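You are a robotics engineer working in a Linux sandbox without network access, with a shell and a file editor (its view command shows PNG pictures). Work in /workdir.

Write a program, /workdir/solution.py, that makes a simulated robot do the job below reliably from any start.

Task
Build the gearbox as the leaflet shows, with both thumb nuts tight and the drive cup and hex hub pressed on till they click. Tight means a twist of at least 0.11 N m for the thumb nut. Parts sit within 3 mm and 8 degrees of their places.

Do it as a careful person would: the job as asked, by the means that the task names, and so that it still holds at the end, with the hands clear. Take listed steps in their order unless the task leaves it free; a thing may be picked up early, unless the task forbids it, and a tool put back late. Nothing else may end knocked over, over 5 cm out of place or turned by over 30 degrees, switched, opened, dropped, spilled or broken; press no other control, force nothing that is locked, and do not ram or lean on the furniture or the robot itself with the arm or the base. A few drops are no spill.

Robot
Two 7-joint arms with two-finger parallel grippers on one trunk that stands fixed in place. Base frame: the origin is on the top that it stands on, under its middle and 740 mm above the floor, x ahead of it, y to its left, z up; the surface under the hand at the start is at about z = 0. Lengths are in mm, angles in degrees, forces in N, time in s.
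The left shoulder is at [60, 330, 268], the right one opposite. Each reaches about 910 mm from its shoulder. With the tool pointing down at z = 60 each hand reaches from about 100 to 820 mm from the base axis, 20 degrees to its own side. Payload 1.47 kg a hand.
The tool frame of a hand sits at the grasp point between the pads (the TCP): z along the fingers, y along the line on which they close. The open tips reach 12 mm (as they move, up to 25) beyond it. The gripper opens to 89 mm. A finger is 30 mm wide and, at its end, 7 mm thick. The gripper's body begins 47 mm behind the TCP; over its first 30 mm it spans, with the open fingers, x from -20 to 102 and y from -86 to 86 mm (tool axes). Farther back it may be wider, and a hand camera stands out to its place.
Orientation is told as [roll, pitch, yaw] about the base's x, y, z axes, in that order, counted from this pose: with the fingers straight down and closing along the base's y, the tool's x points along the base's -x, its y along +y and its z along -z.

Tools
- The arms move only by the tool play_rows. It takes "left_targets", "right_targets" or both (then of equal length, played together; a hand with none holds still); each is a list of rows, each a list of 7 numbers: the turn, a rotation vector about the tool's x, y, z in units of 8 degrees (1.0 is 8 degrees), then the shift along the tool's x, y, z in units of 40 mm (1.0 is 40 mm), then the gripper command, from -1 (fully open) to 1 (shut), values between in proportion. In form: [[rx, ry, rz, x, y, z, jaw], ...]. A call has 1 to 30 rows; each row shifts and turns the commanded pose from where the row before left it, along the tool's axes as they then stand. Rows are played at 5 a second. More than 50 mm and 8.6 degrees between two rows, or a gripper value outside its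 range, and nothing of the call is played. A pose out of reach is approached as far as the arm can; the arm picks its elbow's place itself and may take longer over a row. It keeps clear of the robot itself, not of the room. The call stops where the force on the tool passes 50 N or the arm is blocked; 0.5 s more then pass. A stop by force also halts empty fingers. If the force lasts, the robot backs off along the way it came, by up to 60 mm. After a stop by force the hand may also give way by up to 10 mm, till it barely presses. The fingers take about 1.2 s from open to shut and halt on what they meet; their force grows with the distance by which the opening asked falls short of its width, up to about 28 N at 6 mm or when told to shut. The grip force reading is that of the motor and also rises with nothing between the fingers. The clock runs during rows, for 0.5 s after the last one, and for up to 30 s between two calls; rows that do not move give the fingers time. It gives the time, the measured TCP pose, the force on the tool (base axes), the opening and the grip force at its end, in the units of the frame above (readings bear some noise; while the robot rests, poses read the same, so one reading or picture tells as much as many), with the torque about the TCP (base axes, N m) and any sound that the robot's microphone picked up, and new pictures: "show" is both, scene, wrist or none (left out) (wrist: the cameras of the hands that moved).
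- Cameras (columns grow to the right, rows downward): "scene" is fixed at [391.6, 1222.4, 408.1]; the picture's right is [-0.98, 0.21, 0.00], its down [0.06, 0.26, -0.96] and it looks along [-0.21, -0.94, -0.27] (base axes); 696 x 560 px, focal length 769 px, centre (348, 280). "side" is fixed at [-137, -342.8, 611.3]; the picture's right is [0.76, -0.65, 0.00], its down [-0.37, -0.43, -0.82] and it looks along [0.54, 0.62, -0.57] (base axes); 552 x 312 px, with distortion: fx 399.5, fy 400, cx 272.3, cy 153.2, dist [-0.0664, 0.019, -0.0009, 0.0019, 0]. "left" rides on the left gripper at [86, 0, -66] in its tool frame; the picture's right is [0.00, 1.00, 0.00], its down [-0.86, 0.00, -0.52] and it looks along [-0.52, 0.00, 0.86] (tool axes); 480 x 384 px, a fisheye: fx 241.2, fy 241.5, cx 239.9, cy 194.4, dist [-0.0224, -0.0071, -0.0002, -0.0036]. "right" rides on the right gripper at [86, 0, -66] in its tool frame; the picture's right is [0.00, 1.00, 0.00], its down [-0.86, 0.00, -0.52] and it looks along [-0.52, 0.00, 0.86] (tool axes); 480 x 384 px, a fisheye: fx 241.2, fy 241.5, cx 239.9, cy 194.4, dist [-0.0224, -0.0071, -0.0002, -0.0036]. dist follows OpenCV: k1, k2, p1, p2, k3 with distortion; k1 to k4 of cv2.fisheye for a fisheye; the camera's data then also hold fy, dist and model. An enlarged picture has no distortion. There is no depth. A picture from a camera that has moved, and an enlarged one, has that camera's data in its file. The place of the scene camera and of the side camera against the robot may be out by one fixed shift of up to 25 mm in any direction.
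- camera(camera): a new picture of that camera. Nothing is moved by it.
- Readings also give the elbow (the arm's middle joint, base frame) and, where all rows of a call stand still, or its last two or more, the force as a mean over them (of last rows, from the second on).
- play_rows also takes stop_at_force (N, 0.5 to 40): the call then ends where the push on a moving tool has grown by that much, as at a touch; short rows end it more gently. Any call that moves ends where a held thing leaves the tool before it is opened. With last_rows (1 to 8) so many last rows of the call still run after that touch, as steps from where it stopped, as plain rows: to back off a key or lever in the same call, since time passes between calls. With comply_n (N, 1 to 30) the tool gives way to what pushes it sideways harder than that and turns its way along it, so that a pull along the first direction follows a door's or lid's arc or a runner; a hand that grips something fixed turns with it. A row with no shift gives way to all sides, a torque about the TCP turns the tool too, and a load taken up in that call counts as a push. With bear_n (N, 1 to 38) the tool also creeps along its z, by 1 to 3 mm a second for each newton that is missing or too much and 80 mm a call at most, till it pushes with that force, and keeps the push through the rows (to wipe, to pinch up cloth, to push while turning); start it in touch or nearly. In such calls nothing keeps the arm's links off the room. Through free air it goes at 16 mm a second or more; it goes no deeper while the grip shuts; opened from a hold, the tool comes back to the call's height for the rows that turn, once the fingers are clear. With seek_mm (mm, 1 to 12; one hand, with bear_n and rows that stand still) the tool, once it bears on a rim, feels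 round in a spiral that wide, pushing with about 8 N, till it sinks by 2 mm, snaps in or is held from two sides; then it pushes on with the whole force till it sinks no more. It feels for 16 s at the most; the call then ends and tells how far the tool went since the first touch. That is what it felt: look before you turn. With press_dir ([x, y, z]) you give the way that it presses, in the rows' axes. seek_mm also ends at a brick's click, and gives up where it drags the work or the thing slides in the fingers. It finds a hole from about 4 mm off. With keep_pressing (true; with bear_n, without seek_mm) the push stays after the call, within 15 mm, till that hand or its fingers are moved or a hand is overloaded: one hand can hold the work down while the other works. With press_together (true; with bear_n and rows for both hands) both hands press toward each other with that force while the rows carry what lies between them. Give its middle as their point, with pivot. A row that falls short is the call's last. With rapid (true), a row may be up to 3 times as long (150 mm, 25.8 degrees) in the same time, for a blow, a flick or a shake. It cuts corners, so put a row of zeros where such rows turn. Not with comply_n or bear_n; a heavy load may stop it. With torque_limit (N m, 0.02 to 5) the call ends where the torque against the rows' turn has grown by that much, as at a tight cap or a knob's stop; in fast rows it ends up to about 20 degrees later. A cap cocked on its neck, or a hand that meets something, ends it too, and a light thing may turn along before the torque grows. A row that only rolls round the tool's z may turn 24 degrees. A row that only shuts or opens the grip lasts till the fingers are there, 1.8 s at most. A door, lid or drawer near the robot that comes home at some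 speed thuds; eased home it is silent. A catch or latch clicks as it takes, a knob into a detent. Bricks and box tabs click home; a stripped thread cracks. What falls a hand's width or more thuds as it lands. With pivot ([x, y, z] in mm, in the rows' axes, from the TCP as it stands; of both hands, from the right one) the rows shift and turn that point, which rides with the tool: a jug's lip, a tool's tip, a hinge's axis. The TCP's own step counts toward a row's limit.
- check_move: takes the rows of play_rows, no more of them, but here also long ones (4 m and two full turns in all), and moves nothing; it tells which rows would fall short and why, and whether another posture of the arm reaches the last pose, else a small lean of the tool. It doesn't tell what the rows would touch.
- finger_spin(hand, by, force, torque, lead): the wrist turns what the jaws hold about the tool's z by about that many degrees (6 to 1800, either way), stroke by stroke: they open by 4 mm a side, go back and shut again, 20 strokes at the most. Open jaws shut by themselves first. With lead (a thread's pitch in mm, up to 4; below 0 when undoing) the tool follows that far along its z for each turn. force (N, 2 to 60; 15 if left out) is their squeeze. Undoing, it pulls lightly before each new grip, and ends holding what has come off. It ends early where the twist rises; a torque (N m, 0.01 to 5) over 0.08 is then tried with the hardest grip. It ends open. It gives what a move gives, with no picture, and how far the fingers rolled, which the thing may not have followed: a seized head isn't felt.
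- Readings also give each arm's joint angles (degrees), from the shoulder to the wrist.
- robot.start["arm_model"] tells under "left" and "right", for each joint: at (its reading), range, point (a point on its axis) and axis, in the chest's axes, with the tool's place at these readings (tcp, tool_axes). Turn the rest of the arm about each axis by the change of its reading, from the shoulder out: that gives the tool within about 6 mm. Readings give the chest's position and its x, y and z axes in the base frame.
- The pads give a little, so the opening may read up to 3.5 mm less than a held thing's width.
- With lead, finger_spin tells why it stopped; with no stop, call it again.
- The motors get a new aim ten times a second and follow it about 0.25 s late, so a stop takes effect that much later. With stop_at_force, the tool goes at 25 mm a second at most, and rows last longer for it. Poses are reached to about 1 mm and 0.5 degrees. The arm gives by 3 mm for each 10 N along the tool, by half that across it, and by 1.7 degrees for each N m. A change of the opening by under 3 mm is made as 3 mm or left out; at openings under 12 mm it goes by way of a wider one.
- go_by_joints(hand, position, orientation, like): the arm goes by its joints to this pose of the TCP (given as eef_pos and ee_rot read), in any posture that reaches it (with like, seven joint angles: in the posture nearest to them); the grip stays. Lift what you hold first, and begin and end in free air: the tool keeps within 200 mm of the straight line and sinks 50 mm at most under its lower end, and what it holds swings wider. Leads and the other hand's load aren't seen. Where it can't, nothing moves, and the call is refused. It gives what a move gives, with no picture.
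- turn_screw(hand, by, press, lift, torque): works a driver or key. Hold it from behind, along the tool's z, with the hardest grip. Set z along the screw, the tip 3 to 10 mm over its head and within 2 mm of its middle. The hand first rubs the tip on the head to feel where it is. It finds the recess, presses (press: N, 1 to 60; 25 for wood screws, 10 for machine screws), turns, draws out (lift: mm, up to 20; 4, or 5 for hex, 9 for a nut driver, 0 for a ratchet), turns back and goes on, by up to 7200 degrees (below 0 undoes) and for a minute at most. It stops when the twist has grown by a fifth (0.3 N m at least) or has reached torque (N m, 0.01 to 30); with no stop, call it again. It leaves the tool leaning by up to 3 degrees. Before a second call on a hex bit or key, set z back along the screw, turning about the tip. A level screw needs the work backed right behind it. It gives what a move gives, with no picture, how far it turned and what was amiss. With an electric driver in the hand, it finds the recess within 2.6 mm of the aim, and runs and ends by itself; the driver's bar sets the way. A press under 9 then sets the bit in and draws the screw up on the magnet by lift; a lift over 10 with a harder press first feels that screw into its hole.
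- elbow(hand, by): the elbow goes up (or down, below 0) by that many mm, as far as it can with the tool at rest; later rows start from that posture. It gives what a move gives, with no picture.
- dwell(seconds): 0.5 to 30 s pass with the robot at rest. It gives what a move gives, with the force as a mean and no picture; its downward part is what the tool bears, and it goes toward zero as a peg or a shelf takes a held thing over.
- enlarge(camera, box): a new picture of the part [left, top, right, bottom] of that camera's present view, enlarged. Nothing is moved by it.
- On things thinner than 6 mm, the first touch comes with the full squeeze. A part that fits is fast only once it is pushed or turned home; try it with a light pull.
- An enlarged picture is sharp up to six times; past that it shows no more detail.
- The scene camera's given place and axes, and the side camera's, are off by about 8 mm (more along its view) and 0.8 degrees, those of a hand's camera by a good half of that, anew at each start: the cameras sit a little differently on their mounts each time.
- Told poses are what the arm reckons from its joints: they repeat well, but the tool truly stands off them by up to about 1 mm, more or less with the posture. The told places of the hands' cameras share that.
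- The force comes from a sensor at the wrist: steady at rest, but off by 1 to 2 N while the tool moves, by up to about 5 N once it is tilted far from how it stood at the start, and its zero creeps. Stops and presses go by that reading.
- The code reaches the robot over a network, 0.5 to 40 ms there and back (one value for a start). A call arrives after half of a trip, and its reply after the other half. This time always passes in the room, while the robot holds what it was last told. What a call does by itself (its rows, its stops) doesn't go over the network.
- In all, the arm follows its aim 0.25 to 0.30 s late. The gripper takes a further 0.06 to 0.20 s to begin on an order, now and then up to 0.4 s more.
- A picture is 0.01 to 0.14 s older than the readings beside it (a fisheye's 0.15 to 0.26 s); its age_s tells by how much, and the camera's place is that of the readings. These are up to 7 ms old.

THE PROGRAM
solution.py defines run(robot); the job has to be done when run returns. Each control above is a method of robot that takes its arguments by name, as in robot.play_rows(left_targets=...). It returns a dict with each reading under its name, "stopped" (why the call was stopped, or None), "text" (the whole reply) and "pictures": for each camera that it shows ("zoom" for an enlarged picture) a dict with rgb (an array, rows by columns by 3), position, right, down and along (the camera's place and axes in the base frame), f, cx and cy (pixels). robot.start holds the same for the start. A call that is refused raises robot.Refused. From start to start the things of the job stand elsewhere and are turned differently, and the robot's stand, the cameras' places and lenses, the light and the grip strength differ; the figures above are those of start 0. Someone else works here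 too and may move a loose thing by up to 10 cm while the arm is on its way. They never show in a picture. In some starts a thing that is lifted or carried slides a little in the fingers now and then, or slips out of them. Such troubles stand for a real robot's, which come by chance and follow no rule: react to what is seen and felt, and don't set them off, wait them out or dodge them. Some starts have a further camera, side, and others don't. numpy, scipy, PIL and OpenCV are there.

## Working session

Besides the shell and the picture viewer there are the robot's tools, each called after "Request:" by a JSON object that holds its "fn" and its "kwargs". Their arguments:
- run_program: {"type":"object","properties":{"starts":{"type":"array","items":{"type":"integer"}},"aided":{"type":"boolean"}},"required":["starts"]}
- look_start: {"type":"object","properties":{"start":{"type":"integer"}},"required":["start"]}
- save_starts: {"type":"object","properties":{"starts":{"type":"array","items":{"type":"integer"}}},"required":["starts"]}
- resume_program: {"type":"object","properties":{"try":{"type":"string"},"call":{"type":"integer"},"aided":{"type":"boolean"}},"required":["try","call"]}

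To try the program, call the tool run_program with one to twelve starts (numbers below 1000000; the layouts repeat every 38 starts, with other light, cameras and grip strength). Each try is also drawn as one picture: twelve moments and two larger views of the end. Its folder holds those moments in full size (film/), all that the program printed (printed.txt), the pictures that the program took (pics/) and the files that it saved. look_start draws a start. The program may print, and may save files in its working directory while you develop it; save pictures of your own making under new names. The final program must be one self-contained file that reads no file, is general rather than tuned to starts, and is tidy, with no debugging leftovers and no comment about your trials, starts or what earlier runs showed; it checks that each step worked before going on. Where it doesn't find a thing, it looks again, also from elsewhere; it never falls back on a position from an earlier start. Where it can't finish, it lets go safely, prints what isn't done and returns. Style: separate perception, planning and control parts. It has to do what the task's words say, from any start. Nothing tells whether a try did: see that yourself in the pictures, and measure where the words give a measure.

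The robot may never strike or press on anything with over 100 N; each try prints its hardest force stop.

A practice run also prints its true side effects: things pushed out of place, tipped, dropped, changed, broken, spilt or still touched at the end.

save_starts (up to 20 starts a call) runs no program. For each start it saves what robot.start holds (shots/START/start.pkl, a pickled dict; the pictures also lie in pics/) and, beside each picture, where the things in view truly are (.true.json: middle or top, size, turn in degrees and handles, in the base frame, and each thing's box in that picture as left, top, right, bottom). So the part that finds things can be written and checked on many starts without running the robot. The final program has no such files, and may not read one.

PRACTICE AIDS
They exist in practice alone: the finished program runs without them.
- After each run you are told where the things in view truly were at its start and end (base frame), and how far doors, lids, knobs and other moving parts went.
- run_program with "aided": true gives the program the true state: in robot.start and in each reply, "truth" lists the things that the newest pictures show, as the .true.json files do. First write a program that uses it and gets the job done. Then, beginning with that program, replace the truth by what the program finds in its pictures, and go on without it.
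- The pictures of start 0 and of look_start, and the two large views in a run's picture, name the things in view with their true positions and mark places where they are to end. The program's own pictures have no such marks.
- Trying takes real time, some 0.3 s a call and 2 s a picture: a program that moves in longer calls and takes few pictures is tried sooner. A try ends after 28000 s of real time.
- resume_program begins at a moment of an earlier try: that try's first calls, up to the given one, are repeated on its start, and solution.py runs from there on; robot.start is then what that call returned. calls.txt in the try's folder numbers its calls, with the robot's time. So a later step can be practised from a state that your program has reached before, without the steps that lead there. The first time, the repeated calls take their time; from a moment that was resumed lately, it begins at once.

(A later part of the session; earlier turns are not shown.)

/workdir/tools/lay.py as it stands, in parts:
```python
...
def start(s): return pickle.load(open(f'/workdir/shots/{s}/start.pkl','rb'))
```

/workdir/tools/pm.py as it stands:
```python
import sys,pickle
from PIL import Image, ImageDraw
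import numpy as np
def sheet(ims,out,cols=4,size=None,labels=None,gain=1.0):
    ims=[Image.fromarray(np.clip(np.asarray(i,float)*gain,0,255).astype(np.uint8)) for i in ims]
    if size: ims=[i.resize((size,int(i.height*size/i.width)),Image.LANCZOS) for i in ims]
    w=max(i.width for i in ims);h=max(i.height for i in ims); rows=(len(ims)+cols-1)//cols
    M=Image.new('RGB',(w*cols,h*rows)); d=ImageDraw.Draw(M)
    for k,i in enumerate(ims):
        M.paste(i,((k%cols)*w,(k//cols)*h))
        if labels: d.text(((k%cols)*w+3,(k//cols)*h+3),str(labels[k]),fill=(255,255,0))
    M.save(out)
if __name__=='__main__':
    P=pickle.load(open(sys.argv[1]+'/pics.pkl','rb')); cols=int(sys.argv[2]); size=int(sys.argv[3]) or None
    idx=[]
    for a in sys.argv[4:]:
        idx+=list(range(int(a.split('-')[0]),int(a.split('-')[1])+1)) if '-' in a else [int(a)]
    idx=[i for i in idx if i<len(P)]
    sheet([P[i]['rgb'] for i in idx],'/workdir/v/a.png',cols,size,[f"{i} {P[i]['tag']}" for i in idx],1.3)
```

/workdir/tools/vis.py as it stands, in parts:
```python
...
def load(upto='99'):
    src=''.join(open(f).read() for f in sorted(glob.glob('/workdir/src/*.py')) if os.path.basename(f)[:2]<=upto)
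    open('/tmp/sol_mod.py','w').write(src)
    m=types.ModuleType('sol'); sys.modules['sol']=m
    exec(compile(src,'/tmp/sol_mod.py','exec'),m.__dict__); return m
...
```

Request:
{"fn": "run_program", "kwargs": {"starts": [39,42,45,49,51,56,57,59,64,65,70,73], "aided": true}}

```text
start 39: the program ran to its end; ended at 11 s after 18 calls; force stops 0; side effects: none; picture: runs/019_start39/film.png
truly, at the start (base frame, mm): gearbox base middle [295.0, 129.0, 27.0], turned -151.0 degrees; skate bearing middle [357.0, 352.0, 17.0], turned -85.0 degrees; skate bearing middle [360.0, 310.0, 17.0], turned -85.0 degrees; skate bearing middle [364.0, 268.0, 17.0], turned -85.0 degrees; skate bearing middle [398.0, 355.0, 17.0], turned -85.0 degrees; skate bearing middle [402.0, 313.0, 17.0], turned -85.0 degrees; skate bearing middle [406.0, 272.0, 17.0], turned -85.0 degrees; input gear middle [416.0, 188.0, 28.0], turned -123.0 degrees; cluster gear middle [189.0, -16.0, 20.0], turned -85.0 degrees; output gear middle [223.0, -211.0, 28.0], turned -154.0 degrees; gearbox cover middle [241.0, 396.0, 16.0], turned 6.0 degrees; thumb nut middle [324.0, -124.0, 7.0], turned 99.0 degrees; thumb nut middle [482.0, 251.0, 7.0], turned -23.0 degrees; drive cup middle [456.0, -47.0, 8.0], turned 5.0 degrees; hex hub middle [404.0, 10.0, 8.0], turned 51.0 degrees; bearing rack middle [381.0, 312.0, 9.0], turned -85.0 degrees
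truly, at the end (base frame, mm): gearbox base middle [295.0, 129.0, 27.0], turned -151.0 degrees; skate bearing middle [357.0, 352.0, 17.0], turned -85.0 degrees; skate bearing middle [360.0, 310.0, 17.0], turned -85.0 degrees; skate bearing middle [364.0, 268.0, 17.0], turned -85.0 degrees; skate bearing middle [398.0, 355.0, 17.0], turned -85.0 degrees; skate bearing middle [402.0, 313.0, 17.0], turned -85.0 degrees; skate bearing middle [406.0, 272.0, 17.0], turned -85.0 degrees; input gear middle [416.0, 188.0, 28.0], turned -123.0 degrees; cluster gear middle [189.0, -16.0, 20.0], turned -85.0 degrees; output gear middle [223.0, -211.0, 28.0], turned -154.0 degrees; gearbox cover middle [241.0, 396.0, 16.0], turned 6.0 degrees; thumb nut middle [324.0, -124.0, 7.0], turned 99.0 degrees; thumb nut middle [482.0, 251.0, 7.0], turned -23.0 degrees; drive cup middle [456.0, -47.0, 8.0], turned 5.0 degrees; hex hub middle [404.0, 10.0, 8.0], turned 51.0 degrees; bearing rack middle [381.0, 312.0, 9.0], turned -85.0 degrees

start 42: the program ran to its end; ended at 11 s after 18 calls; force stops 0; side effects: none; picture: runs/019_start42/film.png
truly, at the start (base frame, mm): gearbox base middle [414.0, -74.0, 27.0], turned 31.0 degrees; skate bearing middle [123.0, 179.0, 17.0], turned -78.0 degrees; skate bearing middle [131.0, 138.0, 17.0], turned -78.0 degrees; skate bearing middle [140.0, 97.0, 17.0], turned -78.0 degrees; skate bearing middle [164.0, 188.0, 17.0], turned -78.0 degrees; skate bearing middle [172.0, 147.0, 17.0], turned -78.0 degrees; skate bearing middle [181.0, 106.0, 17.0], turned -78.0 degrees; input gear middle [264.0, 131.0, 28.0], turned -58.0 degrees; cluster gear middle [298.0, -143.0, 20.0], turned -53.0 degrees; output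 gear middle [167.0, -250.0, 28.0], turned -137.0 degrees; gearbox cover middle [440.0, 206.0, 16.0], turned 84.0 degrees; thumb nut middle [387.0, -168.0, 7.0], turned -45.0 degrees; thumb nut middle [410.0, -260.0, 7.0], turned 60.0 degrees; drive cup middle [81.0, -64.0, 8.0], turned -131.0 degrees; hex hub middle [369.0, 22.0, 8.0], turned -3.0 degrees; leaflet middle [622.0, -10.0, 133.0], turned -89.0 degrees
truly, at the end (base frame, mm): gearbox base middle [414.0, -74.0, 27.0], turned 31.0 degrees; skate bearing middle [123.0, 179.0, 17.0], turned -78.0 degrees; skate bearing middle [131.0, 138.0, 17.0], turned -78.0 degrees; skate bearing middle [140.0, 97.0, 17.0], turned -78.0 degrees; skate bearing middle [164.0, 188.0, 17.0], turned -78.0 degrees; skate bearing middle [172.0, 147.0, 17.0], turned -78.0 degrees; skate bearing middle [181.0, 106.0, 17.0], turned -78.0 degrees; input gear middle [264.0, 131.0, 28.0], turned -58.0 degrees; cluster gear middle [298.0, -143.0, 20.0], turned -53.0 degrees; output gear middle [167.0, -250.0, 28.0], turned -137.0 degrees; gearbox cover middle [440.0, 206.0, 16.0], turned 84.0 degrees; thumb nut middle [387.0, -168.0, 7.0], turned -45.0 degrees; thumb nut middle [410.0, -260.0, 7.0], turned 60.0 degrees; drive cup middle [81.0, -64.0, 8.0], turned -131.0 degrees; hex hub middle [369.0, 22.0, 8.0], turned -3.0 degrees; rod end middle [360.0, 480.0, 27.0], turned -90.0 degrees

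start 45: the program ran to its end; ended at 10 s after 18 calls; force stops 0; side effects: none; picture: runs/019_start45/film.png
truly, at the start (base frame, mm): gearbox base middle [356.0, -307.0, 27.0], turned 104.0 degrees; skate bearing middle [142.0, -40.0, 17.0], turned -73.0 degrees; skate bearing middle [154.0, -80.0, 17.0], turned -73.0 degrees; skate bearing middle [167.0, -120.0, 17.0], turned -73.0 degrees; skate bearing middle [182.0, -28.0, 17.0], turned -73.0 degrees; skate bearing middle [195.0, -68.0, 17.0], turned -73.0 degrees; skate bearing middle [207.0, -108.0, 17.0], turned -73.0 degrees; input gear middle [328.0, -425.0, 28.0], turned -98.0 degrees; cluster gear middle [361.0, -565.0, 21.0], turned 35.0 degrees; output gear middle [173.0, -286.0, 28.0], turned 143.0 degrees; gearbox cover middle [407.0, -141.0, 16.0], turned -88.0 degrees; thumb nut middle [154.0, -443.0, 7.0], turned -107.0 degrees; thumb nut middle [229.0, -235.0, 7.0], turned -4.0 degrees; drive cup middle [277.0, -230.0, 8.0], turned 147.0 degrees; hex hub middle [138.0, -587.0, 8.0], turned -120.0 degrees; leaflet middle [611.0, -346.0, 133.0], turned -88.0 degrees
truly, at the end (base frame, mm): gearbox base middle [356.0, -307.0, 27.0], turned 104.0 degrees; skate bearing middle [142.0, -40.0, 17.0], turned -73.0 degrees; skate bearing middle [154.0, -80.0, 17.0], turned -73.0 degrees; skate bearing middle [167.0, -120.0, 17.0], turned -73.0 degrees; skate bearing middle [182.0, -28.0, 17.0], turned -73.0 degrees; skate bearing middle [195.0, -68.0, 17.0], turned -73.0 degrees; skate bearing middle [207.0, -108.0, 17.0], turned -73.0 degrees; input gear middle [328.0, -425.0, 28.0], turned -98.0 degrees; cluster gear middle [361.0, -565.0, 21.0], turned 35.0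 degrees; output gear middle [173.0, -286.0, 28.0], turned 143.0 degrees; gearbox cover middle [407.0, -141.0, 16.0], turned -88.0 degrees; thumb nut middle [154.0, -443.0, 7.0], turned -107.0 degrees; thumb nut middle [229.0, -235.0, 7.0], turned -4.0 degrees; drive cup middle [277.0, -230.0, 8.0], turned 147.0 degrees; hex hub middle [138.0, -587.0, 8.0], turned -120.0 degrees; shock body middle [300.0, 370.0, 75.0], turned -90.0 degrees

start 49: the program ran to its end; ended at 11 s after 18 calls; force stops 0; side effects: none; picture: runs/019_start49/film.png
truly, at the start (base frame, mm): gearbox base middle [328.0, -246.0, 27.0], turned -175.0 degrees; skate bearing middle [234.0, -41.0, 17.0], turned -114.0 degrees; skate bearing middle [217.0, -79.0, 17.0], turned -114.0 degrees; skate bearing middle [200.0, -117.0, 17.0], turned -114.0 degrees; skate bearing middle [272.0, -57.0, 17.0], turned -114.0 degrees; skate bearing middle [255.0, -96.0, 17.0], turned -114.0 degrees; skate bearing middle [239.0, -134.0, 17.0], turned -114.0 degrees; input gear middle [334.0, -129.0, 28.0], turned 149.0 degrees; cluster gear middle [312.0, -370.0, 21.0], turned 0.0 degrees; output gear middle [398.0, -386.0, 28.0], turned -137.0 degrees; gearbox cover middle [500.0, -41.0, 16.0], turned -50.0 degrees; thumb nut middle [368.0, -518.0, 7.0], turned 58.0 degrees; thumb nut middle [207.0, -285.0, 7.0], turned -20.0 degrees; drive cup middle [402.0, -178.0, 8.0], turned -160.0 degrees; hex hub middle [130.0, -537.0, 8.0], turned -170.0 degrees; leaflet middle [598.0, -404.0, 133.0], turned -97.0 degrees
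truly, at the end (base frame, mm): gearbox base middle [328.0, -246.0, 27.0], turned -175.0 degrees; skate bearing middle [234.0, -41.0, 17.0], turned -114.0 degrees; skate bearing middle [217.0, -79.0, 17.0], turned -114.0 degrees; skate bearing middle [200.0, -117.0, 17.0], turned -114.0 degrees; skate bearing middle [272.0, -57.0, 17.0], turned -114.0 degrees; skate bearing middle [255.0, -96.0, 17.0], turned -114.0 degrees; skate bearing middle [239.0, -134.0, 17.0], turned -114.0 degrees; input gear middle [334.0, -129.0, 28.0], turned 149.0 degrees; cluster gear middle [312.0, -370.0, 21.0], turned 0.0 degrees; output gear middle [398.0, -386.0, 28.0], turned -137.0 degrees; gearbox cover middle [500.0, -41.0, 16.0], turned -50.0 degrees; thumb nut middle [368.0, -518.0, 7.0], turned 58.0 degrees; thumb nut middle [207.0, -285.0, 7.0], turned -20.0 degrees; drive cup middle [402.0, -178.0, 8.0], turned -160.0 degrees; hex hub middle [130.0, -537.0, 8.0], turned -170.0 degrees; shock body middle [300.0, 370.0, 75.0], turned -90.0 degrees

start 51: the program ran to its end; ended at 10 s after 18 calls; force stops 0; side effects: none; picture: runs/019_start51/film.png
truly, at the start (base frame, mm): gearbox base middle [267.0, 343.0, 27.0], turned -80.0 degrees; skate bearing middle [152.0, 543.0, 17.0], turned -63.0 degrees; skate bearing middle [172.0, 506.0, 17.0], turned -63.0 degrees; skate bearing middle [191.0, 468.0, 17.0], turned -63.0 degrees; skate bearing middle [190.0, 562.0, 17.0], turned -63.0 degrees; skate bearing middle [209.0, 525.0, 17.0], turned -63.0 degrees; skate bearing middle [228.0, 488.0, 17.0], turned -63.0 degrees; input gear middle [486.0, 206.0, 28.0], turned -19.0 degrees; cluster gear middle [360.0, 174.0, 21.0], turned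 -169.0 degrees; output gear middle [436.0, 336.0, 28.0], turned -179.0 degrees; gearbox cover middle [406.0, 573.0, 16.0], turned 94.0 degrees; thumb nut middle [417.0, 43.0, 7.0], turned 149.0 degrees; thumb nut middle [458.0, 111.0, 7.0], turned 105.0 degrees; drive cup middle [378.0, 231.0, 8.0], turned -173.0 degrees; hex hub middle [121.0, 168.0, 8.0], turned -64.0 degrees; leaflet middle [614.0, 246.0, 133.0], turned -91.0 degrees
truly, at the end (base frame, mm): gearbox base middle [267.0, 343.0, 27.0], turned -80.0 degrees; skate bearing middle [152.0, 543.0, 17.0], turned -63.0 degrees; skate bearing middle [172.0, 506.0, 17.0], turned -63.0 degrees; skate bearing middle [191.0, 468.0, 17.0], turned -63.0 degrees; skate bearing middle [190.0, 562.0, 17.0], turned -63.0 degrees; skate bearing middle [209.0, 525.0, 17.0], turned -63.0 degrees; skate bearing middle [228.0, 488.0, 17.0], turned -63.0 degrees; input gear middle [486.0, 206.0, 28.0], turned -19.0 degrees; cluster gear middle [360.0, 174.0, 21.0], turned -169.0 degrees; output gear middle [436.0, 336.0, 28.0], turned -179.0 degrees; gearbox cover middle [406.0, 573.0, 16.0], turned 94.0 degrees; thumb nut middle [417.0, 43.0, 7.0], turned 149.0 degrees; thumb nut middle [458.0, 111.0, 7.0], turned 105.0 degrees; drive cup middle [378.0, 231.0, 8.0], turned -173.0 degrees; hex hub middle [121.0, 168.0, 8.0], turned -64.0 degrees; filament spool middle [584.0, -332.0, 96.0], turned 50.0 degrees

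start 56: the program ran to its end; ended at 10 s after 18 calls; force stops 0; side effects: none; picture: runs/019_start56/film.png
truly, at the start (base frame, mm): gearbox base middle [329.0, 325.0, 27.0], turned 178.0 degrees; skate bearing middle [209.0, 570.0, 17.0], turned -112.0 degrees; skate bearing middle [193.0, 531.0, 17.0], turned -112.0 degrees; skate bearing middle [178.0, 492.0, 17.0], turned -112.0 degrees; skate bearing middle [248.0, 554.0, 17.0], turned -112.0 degrees; skate bearing middle [232.0, 515.0, 17.0], turned -112.0 degrees; skate bearing middle [216.0, 476.0, 17.0], turned -112.0 degrees; input gear middle [481.0, 174.0, 28.0], turned 144.0 degrees; cluster gear middle [131.0, 227.0, 21.0], turned 68.0 degrees; output gear middle [357.0, 208.0, 28.0], turned 177.0 degrees; gearbox cover middle [433.0, 530.0, 16.0], turned -12.0 degrees; thumb nut middle [336.0, 137.0, 7.0], turned -68.0 degrees; thumb nut middle [367.0, 262.0, 7.0], turned 61.0 degrees; drive cup middle [263.0, 261.0, 8.0], turned -177.0 degrees; hex hub middle [198.0, 270.0, 8.0], turned 98.0 degrees; leaflet middle [622.0, 230.0, 133.0], turned -88.0 degrees
truly, at the end (base frame, mm): gearbox base middle [329.0, 325.0, 27.0], turned 178.0 degrees; skate bearing middle [209.0, 570.0, 17.0], turned -112.0 degrees; skate bearing middle [193.0, 531.0, 17.0], turned -112.0 degrees; skate bearing middle [178.0, 492.0, 17.0], turned -112.0 degrees; skate bearing middle [248.0, 554.0, 17.0], turned -112.0 degrees; skate bearing middle [232.0, 515.0, 17.0], turned -112.0 degrees; skate bearing middle [216.0, 476.0, 17.0], turned -112.0 degrees; input gear middle [481.0, 174.0, 28.0], turned 144.0 degrees; cluster gear middle [131.0, 227.0, 21.0], turned 68.0 degrees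; output gear middle [357.0, 208.0, 28.0], turned 177.0 degrees; gearbox cover middle [433.0, 530.0, 16.0], turned -12.0 degrees; thumb nut middle [336.0, 137.0, 7.0], turned -68.0 degrees; thumb nut middle [367.0, 262.0, 7.0], turned 61.0 degrees; drive cup middle [263.0, 261.0, 8.0], turned -177.0 degrees; hex hub middle [198.0, 270.0, 8.0], turned 98.0 degrees; filament spool middle [584.0, -332.0, 96.0], turned 50.0 degrees

start 57: the program ran to its end; ended at 12 s after 18 calls; force stops 0; side effects: none; picture: runs/019_start57/film.png
truly, at the start (base frame, mm): gearbox base middle [385.0, -103.0, 27.0], turned 76.0 degrees; skate bearing middle [197.0, 93.0, 17.0], turned -83.0 degrees; skate bearing middle [201.0, 52.0, 17.0], turned -83.0 degrees; skate bearing middle [206.0, 10.0, 17.0], turned -83.0 degrees; skate bearing middle [238.0, 98.0, 17.0], turned -83.0 degrees; skate bearing middle [243.0, 56.0, 17.0], turned -83.0 degrees; skate bearing middle [248.0, 15.0, 17.0], turned -83.0 degrees; input gear middle [109.0, -248.0, 28.0], turned 138.0 degrees; cluster gear middle [317.0, -222.0, 21.0], turned -173.0 degrees; output gear middle [252.0, -60.0, 28.0], turned -140.0 degrees; gearbox cover middle [357.0, 233.0, 16.0], turned -168.0 degrees; thumb nut middle [432.0, -212.0, 7.0], turned 133.0 degrees; thumb nut middle [465.0, -316.0, 7.0], turned -18.0 degrees; drive cup middle [374.0, -242.0, 8.0], turned -33.0 degrees; hex hub middle [311.0, 43.0, 8.0], turned -138.0 degrees; leaflet middle [595.0, -185.0, 133.0], turned -88.0 degrees
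truly, at the end (base frame, mm): gearbox base middle [385.0, -103.0, 27.0], turned 76.0 degrees; skate bearing middle [197.0, 93.0, 17.0], turned -83.0 degrees; skate bearing middle [201.0, 52.0, 17.0], turned -83.0 degrees; skate bearing middle [206.0, 10.0, 17.0], turned -83.0 degrees; skate bearing middle [238.0, 98.0, 17.0], turned -83.0 degrees; skate bearing middle [243.0, 56.0, 17.0], turned -83.0 degrees; skate bearing middle [248.0, 15.0, 17.0], turned -83.0 degrees; input gear middle [109.0, -248.0, 28.0], turned 138.0 degrees; cluster gear middle [317.0, -222.0, 21.0], turned -173.0 degrees; output gear middle [252.0, -60.0, 28.0], turned -140.0 degrees; gearbox cover middle [357.0, 233.0, 16.0], turned -168.0 degrees; thumb nut middle [432.0, -212.0, 7.0], turned 133.0 degrees; thumb nut middle [465.0, -316.0, 7.0], turned -18.0 degrees; drive cup middle [374.0, -242.0, 8.0], turned -33.0 degrees; hex hub middle [311.0, 43.0, 8.0], turned -138.0 degrees; rod end middle [360.0, 380.0, 27.0], turned -90.0 degrees

start 59: the program ran to its end; ended at 11 s after 18 calls; force stops 0; side effects: none; picture: runs/019_start59/film.png
truly, at the start (base frame, mm): gearbox base middle [423.0, -292.0, 27.0], turned -136.0 degrees; skate bearing middle [205.0, -7.0, 17.0], turned -101.0 degrees; skate bearing middle [197.0, -48.0, 17.0], turned -101.0 degrees; skate bearing middle [189.0, -89.0, 17.0], turned -101.0 degrees; skate bearing middle [246.0, -15.0, 17.0], turned -101.0 degrees; skate bearing middle [238.0, -56.0, 17.0], turned -101.0 degrees; skate bearing middle [230.0, -97.0, 17.0], turned -101.0 degrees; input gear middle [437.0, -397.0, 28.0], turned 104.0 degrees; cluster gear middle [265.0, -273.0, 21.0], turned -132.0 degrees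; output gear middle [434.0, -506.0, 28.0], turned 13.0 degrees; gearbox cover middle [418.0, -70.0, 16.0], turned 8.0 degrees; thumb nut middle [162.0, -295.0, 7.0], turned 18.0 degrees; thumb nut middle [219.0, -587.0, 7.0], turned 9.0 degrees; drive cup middle [227.0, -150.0, 8.0], turned 108.0 degrees; hex hub middle [340.0, -174.0, 8.0], turned -133.0 degrees; leaflet middle [618.0, -326.0, 133.0], turned -88.0 degrees
truly, at the end (base frame, mm): gearbox base middle [423.0, -292.0, 27.0], turned -136.0 degrees; skate bearing middle [205.0, -7.0, 17.0], turned -101.0 degrees; skate bearing middle [197.0, -48.0, 17.0], turned -101.0 degrees; skate bearing middle [189.0, -89.0, 17.0], turned -101.0 degrees; skate bearing middle [246.0, -15.0, 17.0], turned -101.0 degrees; skate bearing middle [238.0, -56.0, 17.0], turned -101.0 degrees; skate bearing middle [230.0, -97.0, 17.0], turned -101.0 degrees; input gear middle [437.0, -397.0, 28.0], turned 104.0 degrees; cluster gear middle [265.0, -273.0, 21.0], turned -132.0 degrees; output gear middle [434.0, -506.0, 28.0], turned 13.0 degrees; gearbox cover middle [418.0, -70.0, 16.0], turned 8.0 degrees; thumb nut middle [162.0, -295.0, 7.0], turned 18.0 degrees; thumb nut middle [219.0, -587.0, 7.0], turned 9.0 degrees; drive cup middle [227.0, -150.0, 8.0], turned 108.0 degrees; hex hub middle [340.0, -174.0, 8.0], turned -133.0 degrees; shock body middle [300.0, 370.0, 75.0], turned -90.0 degrees

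start 64: the program ran to its end; ended at 11 s after 18 calls; force stops 0; side effects: none; picture: runs/019_start64/film.png
truly, at the start (base frame, mm): gearbox base middle [375.0, -255.0, 27.0], turned 31.0 degrees; skate bearing middle [260.0, -19.0, 17.0], turned -92.0 degrees; skate bearing middle [259.0, -61.0, 17.0], turned -92.0 degrees; skate bearing middle [258.0, -103.0, 17.0], turned -92.0 degrees; skate bearing middle [302.0, -21.0, 17.0], turned -92.0 degrees; skate bearing middle [301.0, -63.0, 17.0], turned -92.0 degrees; skate bearing middle [300.0, -105.0, 17.0], turned -92.0 degrees; input gear middle [372.0, -378.0, 28.0], turned 141.0 degrees; cluster gear middle [124.0, -500.0, 21.0], turned 155.0 degrees; output gear middle [338.0, -478.0, 28.0], turned 6.0 degrees; gearbox cover middle [461.0, -51.0, 16.0], turned 169.0 degrees; thumb nut middle [366.0, -140.0, 7.0], turned -162.0 degrees; thumb nut middle [390.0, -433.0, 7.0], turned -175.0 degrees; drive cup middle [417.0, -379.0, 8.0], turned -46.0 degrees; hex hub middle [83.0, -421.0, 8.0], turned 175.0 degrees; bearing rack middle [280.0, -62.0, 9.0], turned -92.0 degrees
truly, at the end (base frame, mm): gearbox base middle [375.0, -255.0, 27.0], turned 31.0 degrees; skate bearing middle [260.0, -19.0, 17.0], turned -92.0 degrees; skate bearing middle [259.0, -61.0, 17.0], turned -92.0 degrees; skate bearing middle [258.0, -103.0, 17.0], turned -92.0 degrees; skate bearing middle [302.0, -21.0, 17.0], turned -92.0 degrees; skate bearing middle [301.0, -63.0, 17.0], turned -92.0 degrees; skate bearing middle [300.0, -105.0, 17.0], turned -92.0 degrees; input gear middle [372.0, -378.0, 28.0], turned 141.0 degrees; cluster gear middle [124.0, -500.0, 21.0], turned 155.0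 degrees; output gear middle [338.0, -478.0, 28.0], turned 6.0 degrees; gearbox cover middle [461.0, -51.0, 16.0], turned 169.0 degrees; thumb nut middle [366.0, -140.0, 7.0], turned -162.0 degrees; thumb nut middle [390.0, -433.0, 7.0], turned -175.0 degrees; drive cup middle [417.0, -379.0, 8.0], turned -46.0 degrees; hex hub middle [83.0, -421.0, 8.0], turned 175.0 degrees; shock body middle [300.0, 370.0, 75.0], turned -90.0 degrees

start 65: the program ran to its end; ended at 11 s after 18 calls; force stops 0; side effects: none; picture: runs/019_start65/film.png
truly, at the start (base frame, mm): gearbox base middle [237.0, -240.0, 27.0], turned 20.0 degrees; skate bearing middle [249.0, -10.0, 17.0], turned -109.0 degrees; skate bearing middle [236.0, -50.0, 17.0], turned -109.0 degrees; skate bearing middle [222.0, -90.0, 17.0], turned -109.0 degrees; skate bearing middle [289.0, -24.0, 17.0], turned -109.0 degrees; skate bearing middle [275.0, -64.0, 17.0], turned -109.0 degrees; skate bearing middle [262.0, -103.0, 17.0], turned -109.0 degrees; input gear middle [351.0, -360.0, 28.0], turned 144.0 degrees; cluster gear middle [109.0, -155.0, 21.0], turned -37.0 degrees; output gear middle [199.0, -578.0, 28.0], turned 159.0 degrees; gearbox cover middle [451.0, -22.0, 16.0], turned -150.0 degrees; thumb nut middle [393.0, -294.0, 7.0], turned 20.0 degrees; thumb nut middle [229.0, -331.0, 7.0], turned 79.0 degrees; drive cup middle [385.0, -128.0, 8.0], turned -117.0 degrees; hex hub middle [157.0, -372.0, 8.0], turned -14.0 degrees; bearing rack middle [256.0, -57.0, 9.0], turned -109.0 degrees
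truly, at the end (base frame, mm): gearbox base middle [237.0, -240.0, 27.0], turned 20.0 degrees; skate bearing middle [249.0, -10.0, 17.0], turned -109.0 degrees; skate bearing middle [236.0, -50.0, 17.0], turned -109.0 degrees; skate bearing middle [222.0, -90.0, 17.0], turned -109.0 degrees; skate bearing middle [289.0, -24.0, 17.0], turned -109.0 degrees; skate bearing middle [275.0, -64.0, 17.0], turned -109.0 degrees; skate bearing middle [262.0, -103.0, 17.0], turned -109.0 degrees; input gear middle [351.0, -360.0, 28.0], turned 144.0 degrees; cluster gear middle [109.0, -155.0, 21.0], turned -37.0 degrees; output gear middle [199.0, -578.0, 28.0], turned 159.0 degrees; gearbox cover middle [451.0, -22.0, 16.0], turned -150.0 degrees; thumb nut middle [393.0, -294.0, 7.0], turned 20.0 degrees; thumb nut middle [229.0, -331.0, 7.0], turned 79.0 degrees; drive cup middle [385.0, -128.0, 8.0], turned -117.0 degrees; hex hub middle [157.0, -372.0, 8.0], turned -14.0 degrees; shock body middle [300.0, 370.0, 75.0], turned -90.0 degrees

start 70: the program ran to its end; ended at 12 s after 18 calls; force stops 0; side effects: none; picture: runs/019_start70/film.png
truly, at the start (base frame, mm): gearbox base middle [318.0, 202.0, 27.0], turned -138.0 degrees; skate bearing middle [159.0, 221.0, 17.0], turned -126.0 degrees; skate bearing middle [134.0, 187.0, 17.0], turned -126.0 degrees; skate bearing middle [109.0, 153.0, 17.0], turned -126.0 degrees; skate bearing middle [193.0, 196.0, 17.0], turned -126.0 degrees; skate bearing middle [168.0, 162.0, 17.0], turned -126.0 degrees; skate bearing middle [143.0, 128.0, 17.0], turned -126.0 degrees; input gear middle [385.0, -234.0, 28.0], turned -47.0 degrees; cluster gear middle [410.0, -114.0, 21.0],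 turned -57.0 degrees; output gear middle [323.0, -247.0, 28.0], turned 112.0 degrees; gearbox cover middle [347.0, 362.0, 16.0], turned -170.0 degrees; thumb nut middle [84.0, -248.0, 7.0], turned 53.0 degrees; thumb nut middle [306.0, -11.0, 7.0], turned 135.0 degrees; drive cup middle [375.0, 58.0, 8.0], turned 166.0 degrees; hex hub middle [451.0, -46.0, 8.0], turned 110.0 degrees; leaflet middle [620.0, 9.0, 133.0], turned -87.0 degrees
truly, at the end (base frame, mm): gearbox base middle [318.0, 202.0, 27.0], turned -138.0 degrees; skate bearing middle [159.0, 221.0, 17.0], turned -126.0 degrees; skate bearing middle [134.0, 187.0, 17.0], turned -126.0 degrees; skate bearing middle [109.0, 153.0, 17.0], turned -126.0 degrees; skate bearing middle [193.0, 196.0, 17.0], turned -126.0 degrees; skate bearing middle [168.0, 162.0, 17.0], turned -126.0 degrees; skate bearing middle [143.0, 128.0, 17.0], turned -126.0 degrees; input gear middle [385.0, -234.0, 28.0], turned -47.0 degrees; cluster gear middle [410.0, -114.0, 21.0], turned -57.0 degrees; output gear middle [323.0, -247.0, 28.0], turned 112.0 degrees; gearbox cover middle [347.0, 362.0, 16.0], turned -170.0 degrees; thumb nut middle [84.0, -248.0, 7.0], turned 53.0 degrees; thumb nut middle [306.0, -11.0, 7.0], turned 135.0 degrees; drive cup middle [375.0, 58.0, 8.0], turned 166.0 degrees; hex hub middle [451.0, -46.0, 8.0], turned 110.0 degrees; rod end middle [360.0, 480.0, 27.0], turned -90.0 degrees

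start 73: the program ran to its end; ended at 11 s after 18 calls; force stops 0; side effects: none; picture: runs/019_start73/film.png
truly, at the start (base frame, mm): gearbox base middle [372.0, -67.0, 27.0], turned 62.0 degrees; skate bearing middle [162.0, 244.0, 17.0], turned -75.0 degrees; skate bearing middle [173.0, 204.0, 17.0], turned -75.0 degrees; skate bearing middle [184.0, 163.0, 17.0], turned -75.0 degrees; skate bearing middle [202.0, 255.0, 17.0], turned -75.0 degrees; skate bearing middle [213.0, 215.0, 17.0], turned -75.0 degrees; skate bearing middle [225.0, 174.0, 17.0], turned -75.0 degrees; input gear middle [287.0, -209.0, 28.0], turned -148.0 degrees; cluster gear middle [176.0, -138.0, 20.0], turned 57.0 degrees; output gear middle [396.0, -248.0, 28.0], turned -114.0 degrees; gearbox cover middle [307.0, 230.0, 16.0], turned 85.0 degrees; thumb nut middle [242.0, -48.0, 7.0], turned 151.0 degrees; thumb nut middle [286.0, 12.0, 7.0], turned 69.0 degrees; drive cup middle [462.0, -122.0, 8.0], turned 10.0 degrees; hex hub middle [162.0, 28.0, 8.0], turned 70.0 degrees; leaflet middle [597.0, 1.0, 133.0], turned -88.0 degrees
truly, at the end (base frame, mm): gearbox base middle [372.0, -67.0, 27.0], turned 62.0 degrees; skate bearing middle [162.0, 244.0, 17.0], turned -75.0 degrees; skate bearing middle [173.0, 204.0, 17.0], turned -75.0 degrees; skate bearing middle [184.0, 163.0, 17.0], turned -75.0 degrees; skate bearing middle [202.0, 255.0, 17.0], turned -75.0 degrees; skate bearing middle [213.0, 215.0, 17.0], turned -75.0 degrees; skate bearing middle [225.0, 174.0, 17.0], turned -75.0 degrees; input gear middle [287.0, -209.0, 28.0], turned -148.0 degrees; cluster gear middle [176.0, -138.0, 20.0], turned 57.0 degrees; output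 gear middle [396.0, -248.0, 28.0], turned -114.0 degrees; gearbox cover middle [307.0, 230.0, 16.0], turned 85.0 degrees; thumb nut middle [242.0, -48.0, 7.0], turned 151.0 degrees; thumb nut middle [286.0, 12.0, 7.0], turned 69.0 degrees; drive cup middle [462.0, -122.0, 8.0], turned 10.0 degrees; hex hub middle [162.0, 28.0, 8.0], turned 70.0 degrees; rod end middle [360.0, 480.0, 27.0], turned -90.0 degrees
```

```bash
cd /workdir
python - <<'E'
import sys,pickle; sys.path.insert(0,'tools')
from pm import sheet
ims=[];lab=[]
for s in (42,64):
    P=pickle.load(open(f'runs/019_start{s}/pics.pkl','rb'))
    for i,p in enumerate(P):
        if p['tag']=='wide' and i==0: continue
        ims.append(p['rgb']); lab.append(f"{s} {i} {p['tag']} {p['f']:.0f}")
sheet(ims[:24],'v/a.png',6,300,lab[:24],1.3)
E
```

```text
(no output)
```

View /workdir/v/a.png

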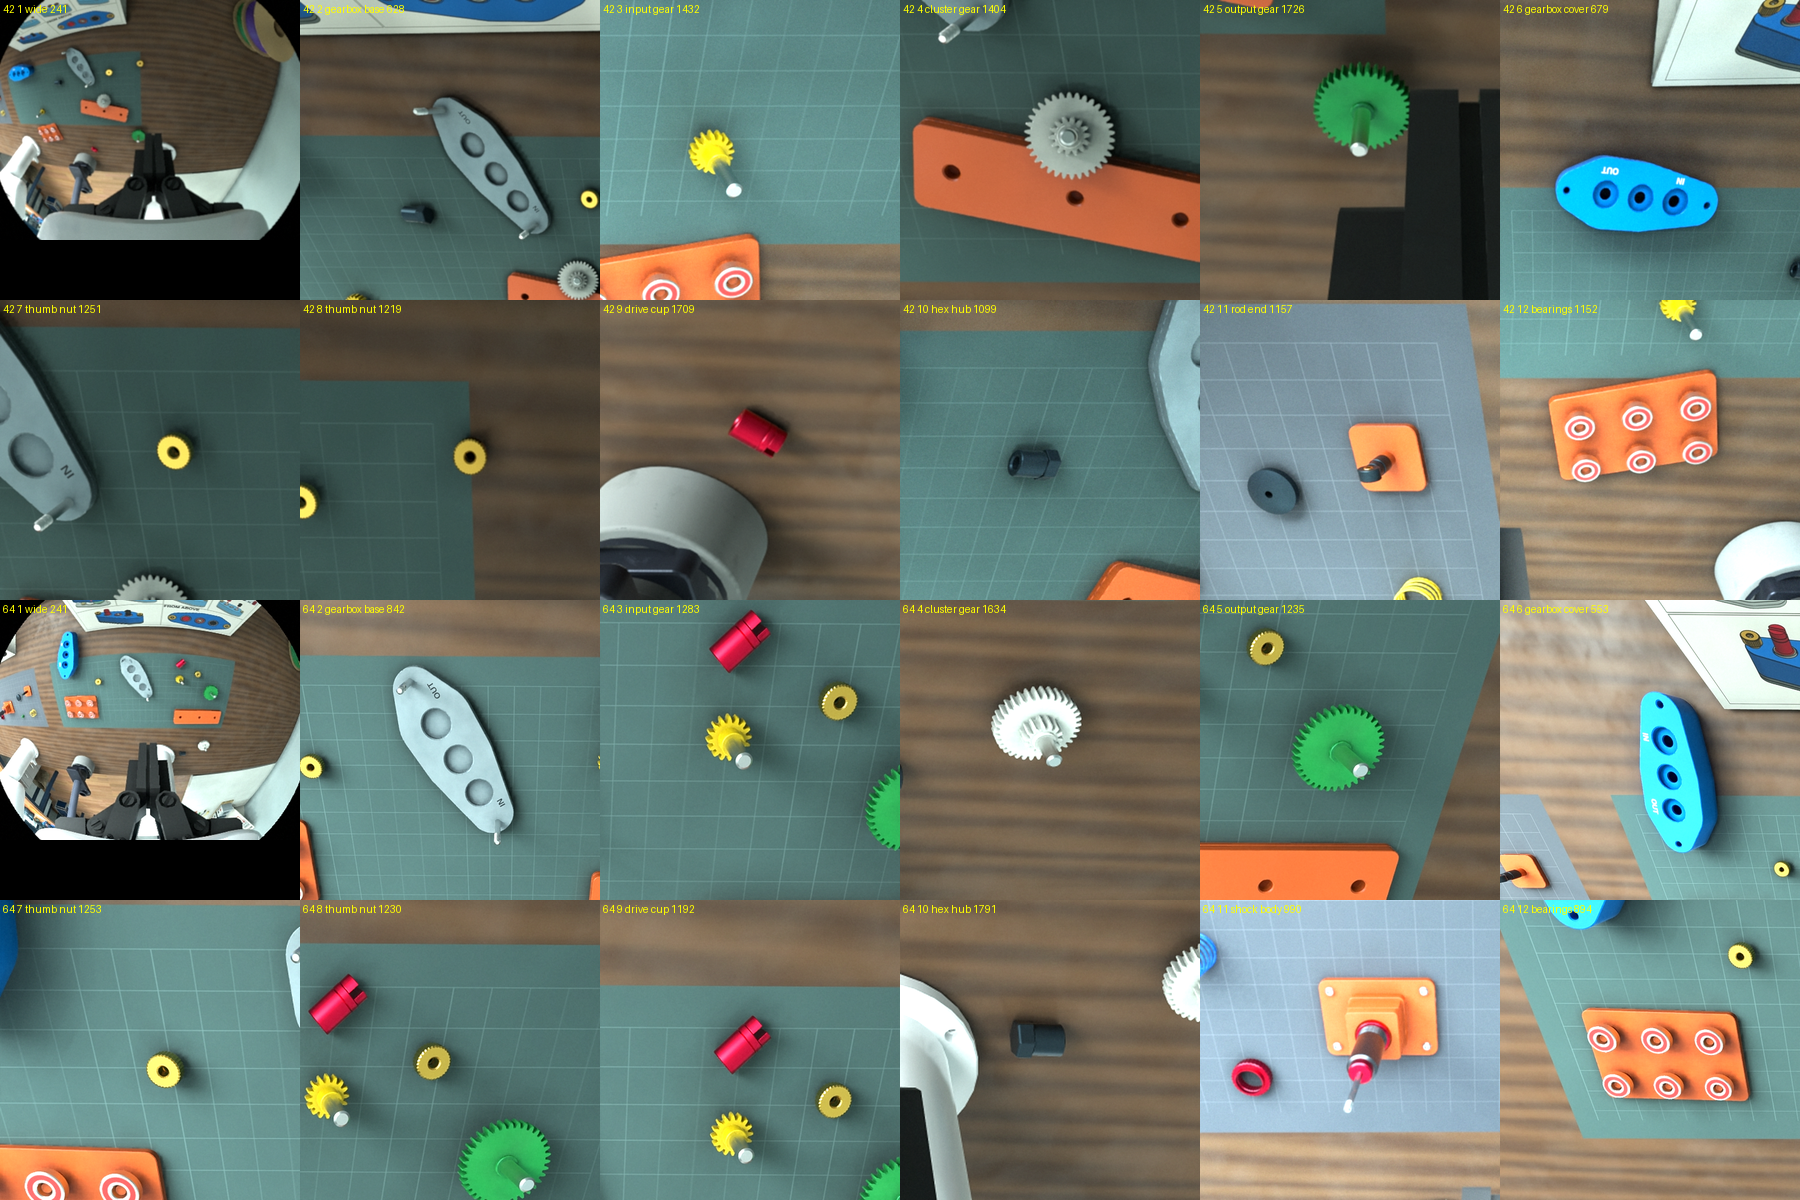

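```bash
cd /workdir; python - <<'E'
import sys,pickle; sys.path.insert(0,'tools')
from pm import sheet
ims=[];lab=[]
for r in ('009','010','015','016','017'):
    P=pickle.load(open(f'runs/{r}_start9/pics.pkl','rb'))
    print(r,[(i,p['tag'],[f[0][:5] for f in p.get('fits',[])]) for i,p in enumerate(P)])
    for i,p in enumerate(P):
        if any(f[0] in('drive cup','hex hub','thumb nut') for f in p.get('fits',[])) or (r=='009' and any(f[0]=='bearing' for f in p.get('fits',[])) and p['tag']=='pick' and len(ims)<1):
            ims.append(p['rgb']); lab.append(f"{r} {i} {p['tag']} {p['f']:.0f}")
sheet(ims[:15],'v/a.png',5,360,lab[:15],1.4)
E
```

```text
009 [(0, 'base', ['base']), (1, 'pick', ['beari']), (2, 'held', ['beari']), (3, 'base', ['base']), (4, 'in', []), (5, 'after', []), (6, 'pick', ['beari']), (7, 'held', ['beari']), (8, 'base', ['base']), (9, 'in', []), (10, 'after', []), (11, 'pick', ['beari']), (12, 'held', ['beari']), (13, 'base', ['base']), (14, 'in', []), (15, 'after', []), (16, 'pick', ['input']), (17, 'held', ['input']), (18, 'base', ['base']), (19, 'in', []), (20, 'after', []), (21, 'pick', ['clust']), (22, 'held', ['clust']), (23, 'base', ['base']), (24, 'in', []), (25, 'after', []), (26, 'pick', ['outpu']), (27, 'held', ['outpu']), (28, 'base', ['base']), (29, 'in', []), (30, 'after', [])]
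010 [(0, 'pick', ['cover']), (1, 'held', ['cover']), (2, 'under', []), (3, 'base', ['base']), (4, 'mid', []), (5, 'on', []), (6, 'cover', ['cover']), (7, 'pick', ['thumb']), (8, 'held', ['thumb']), (9, 'cover', ['cover']), (10, 'in', []), (11, 'spun', []), (12, 'spun', []), (13, 'spun', [])]
015 [(0, 'hold', []), (1, 'cover', ['cover']), (2, 'cover', ['cover', 'thumb']), (3, 'pick', ['beari']), (4, 'held', ['beari']), (5, 'cover', ['cover']), (6, 'after', []), (7, 'pick', ['beari']), (8, 'held', ['beari']), (9, 'cover', ['cover']), (10, 'after', []), (11, 'pick', ['beari']), (12, 'held', ['beari']), (13, 'cover', ['cover']), (14, 'after', []), (15, 'hub', ['hex h']), (16, 'held', ['hex h']), (17, 'held', ['hex h']), (18, 'cover', ['cover']), (19, 'over', []), (20, 'on', []), (21, 'on', []), (22, 'left', []), (23, 'pressed', [])]
016 [(0, 'cover', ['cover']), (1, 'cover', ['cover']), (2, 'cap', ['hex h']), (3, 'held', ['hex h']), (4, 'held', ['hex h']), (5, 'cup', []), (6, 'cap', ['drive']), (7, 'held', ['drive']), (8, 'held', ['drive']), (9, 'cover', ['cover']), (10, 'over', []), (11, 'on', []), (12, 'on', []), (13, 'left', [])]
017 [(0, 'cover', ['cover']), (1, 'cup', ['drive']), (2, 'cover', ['cover'])]
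```

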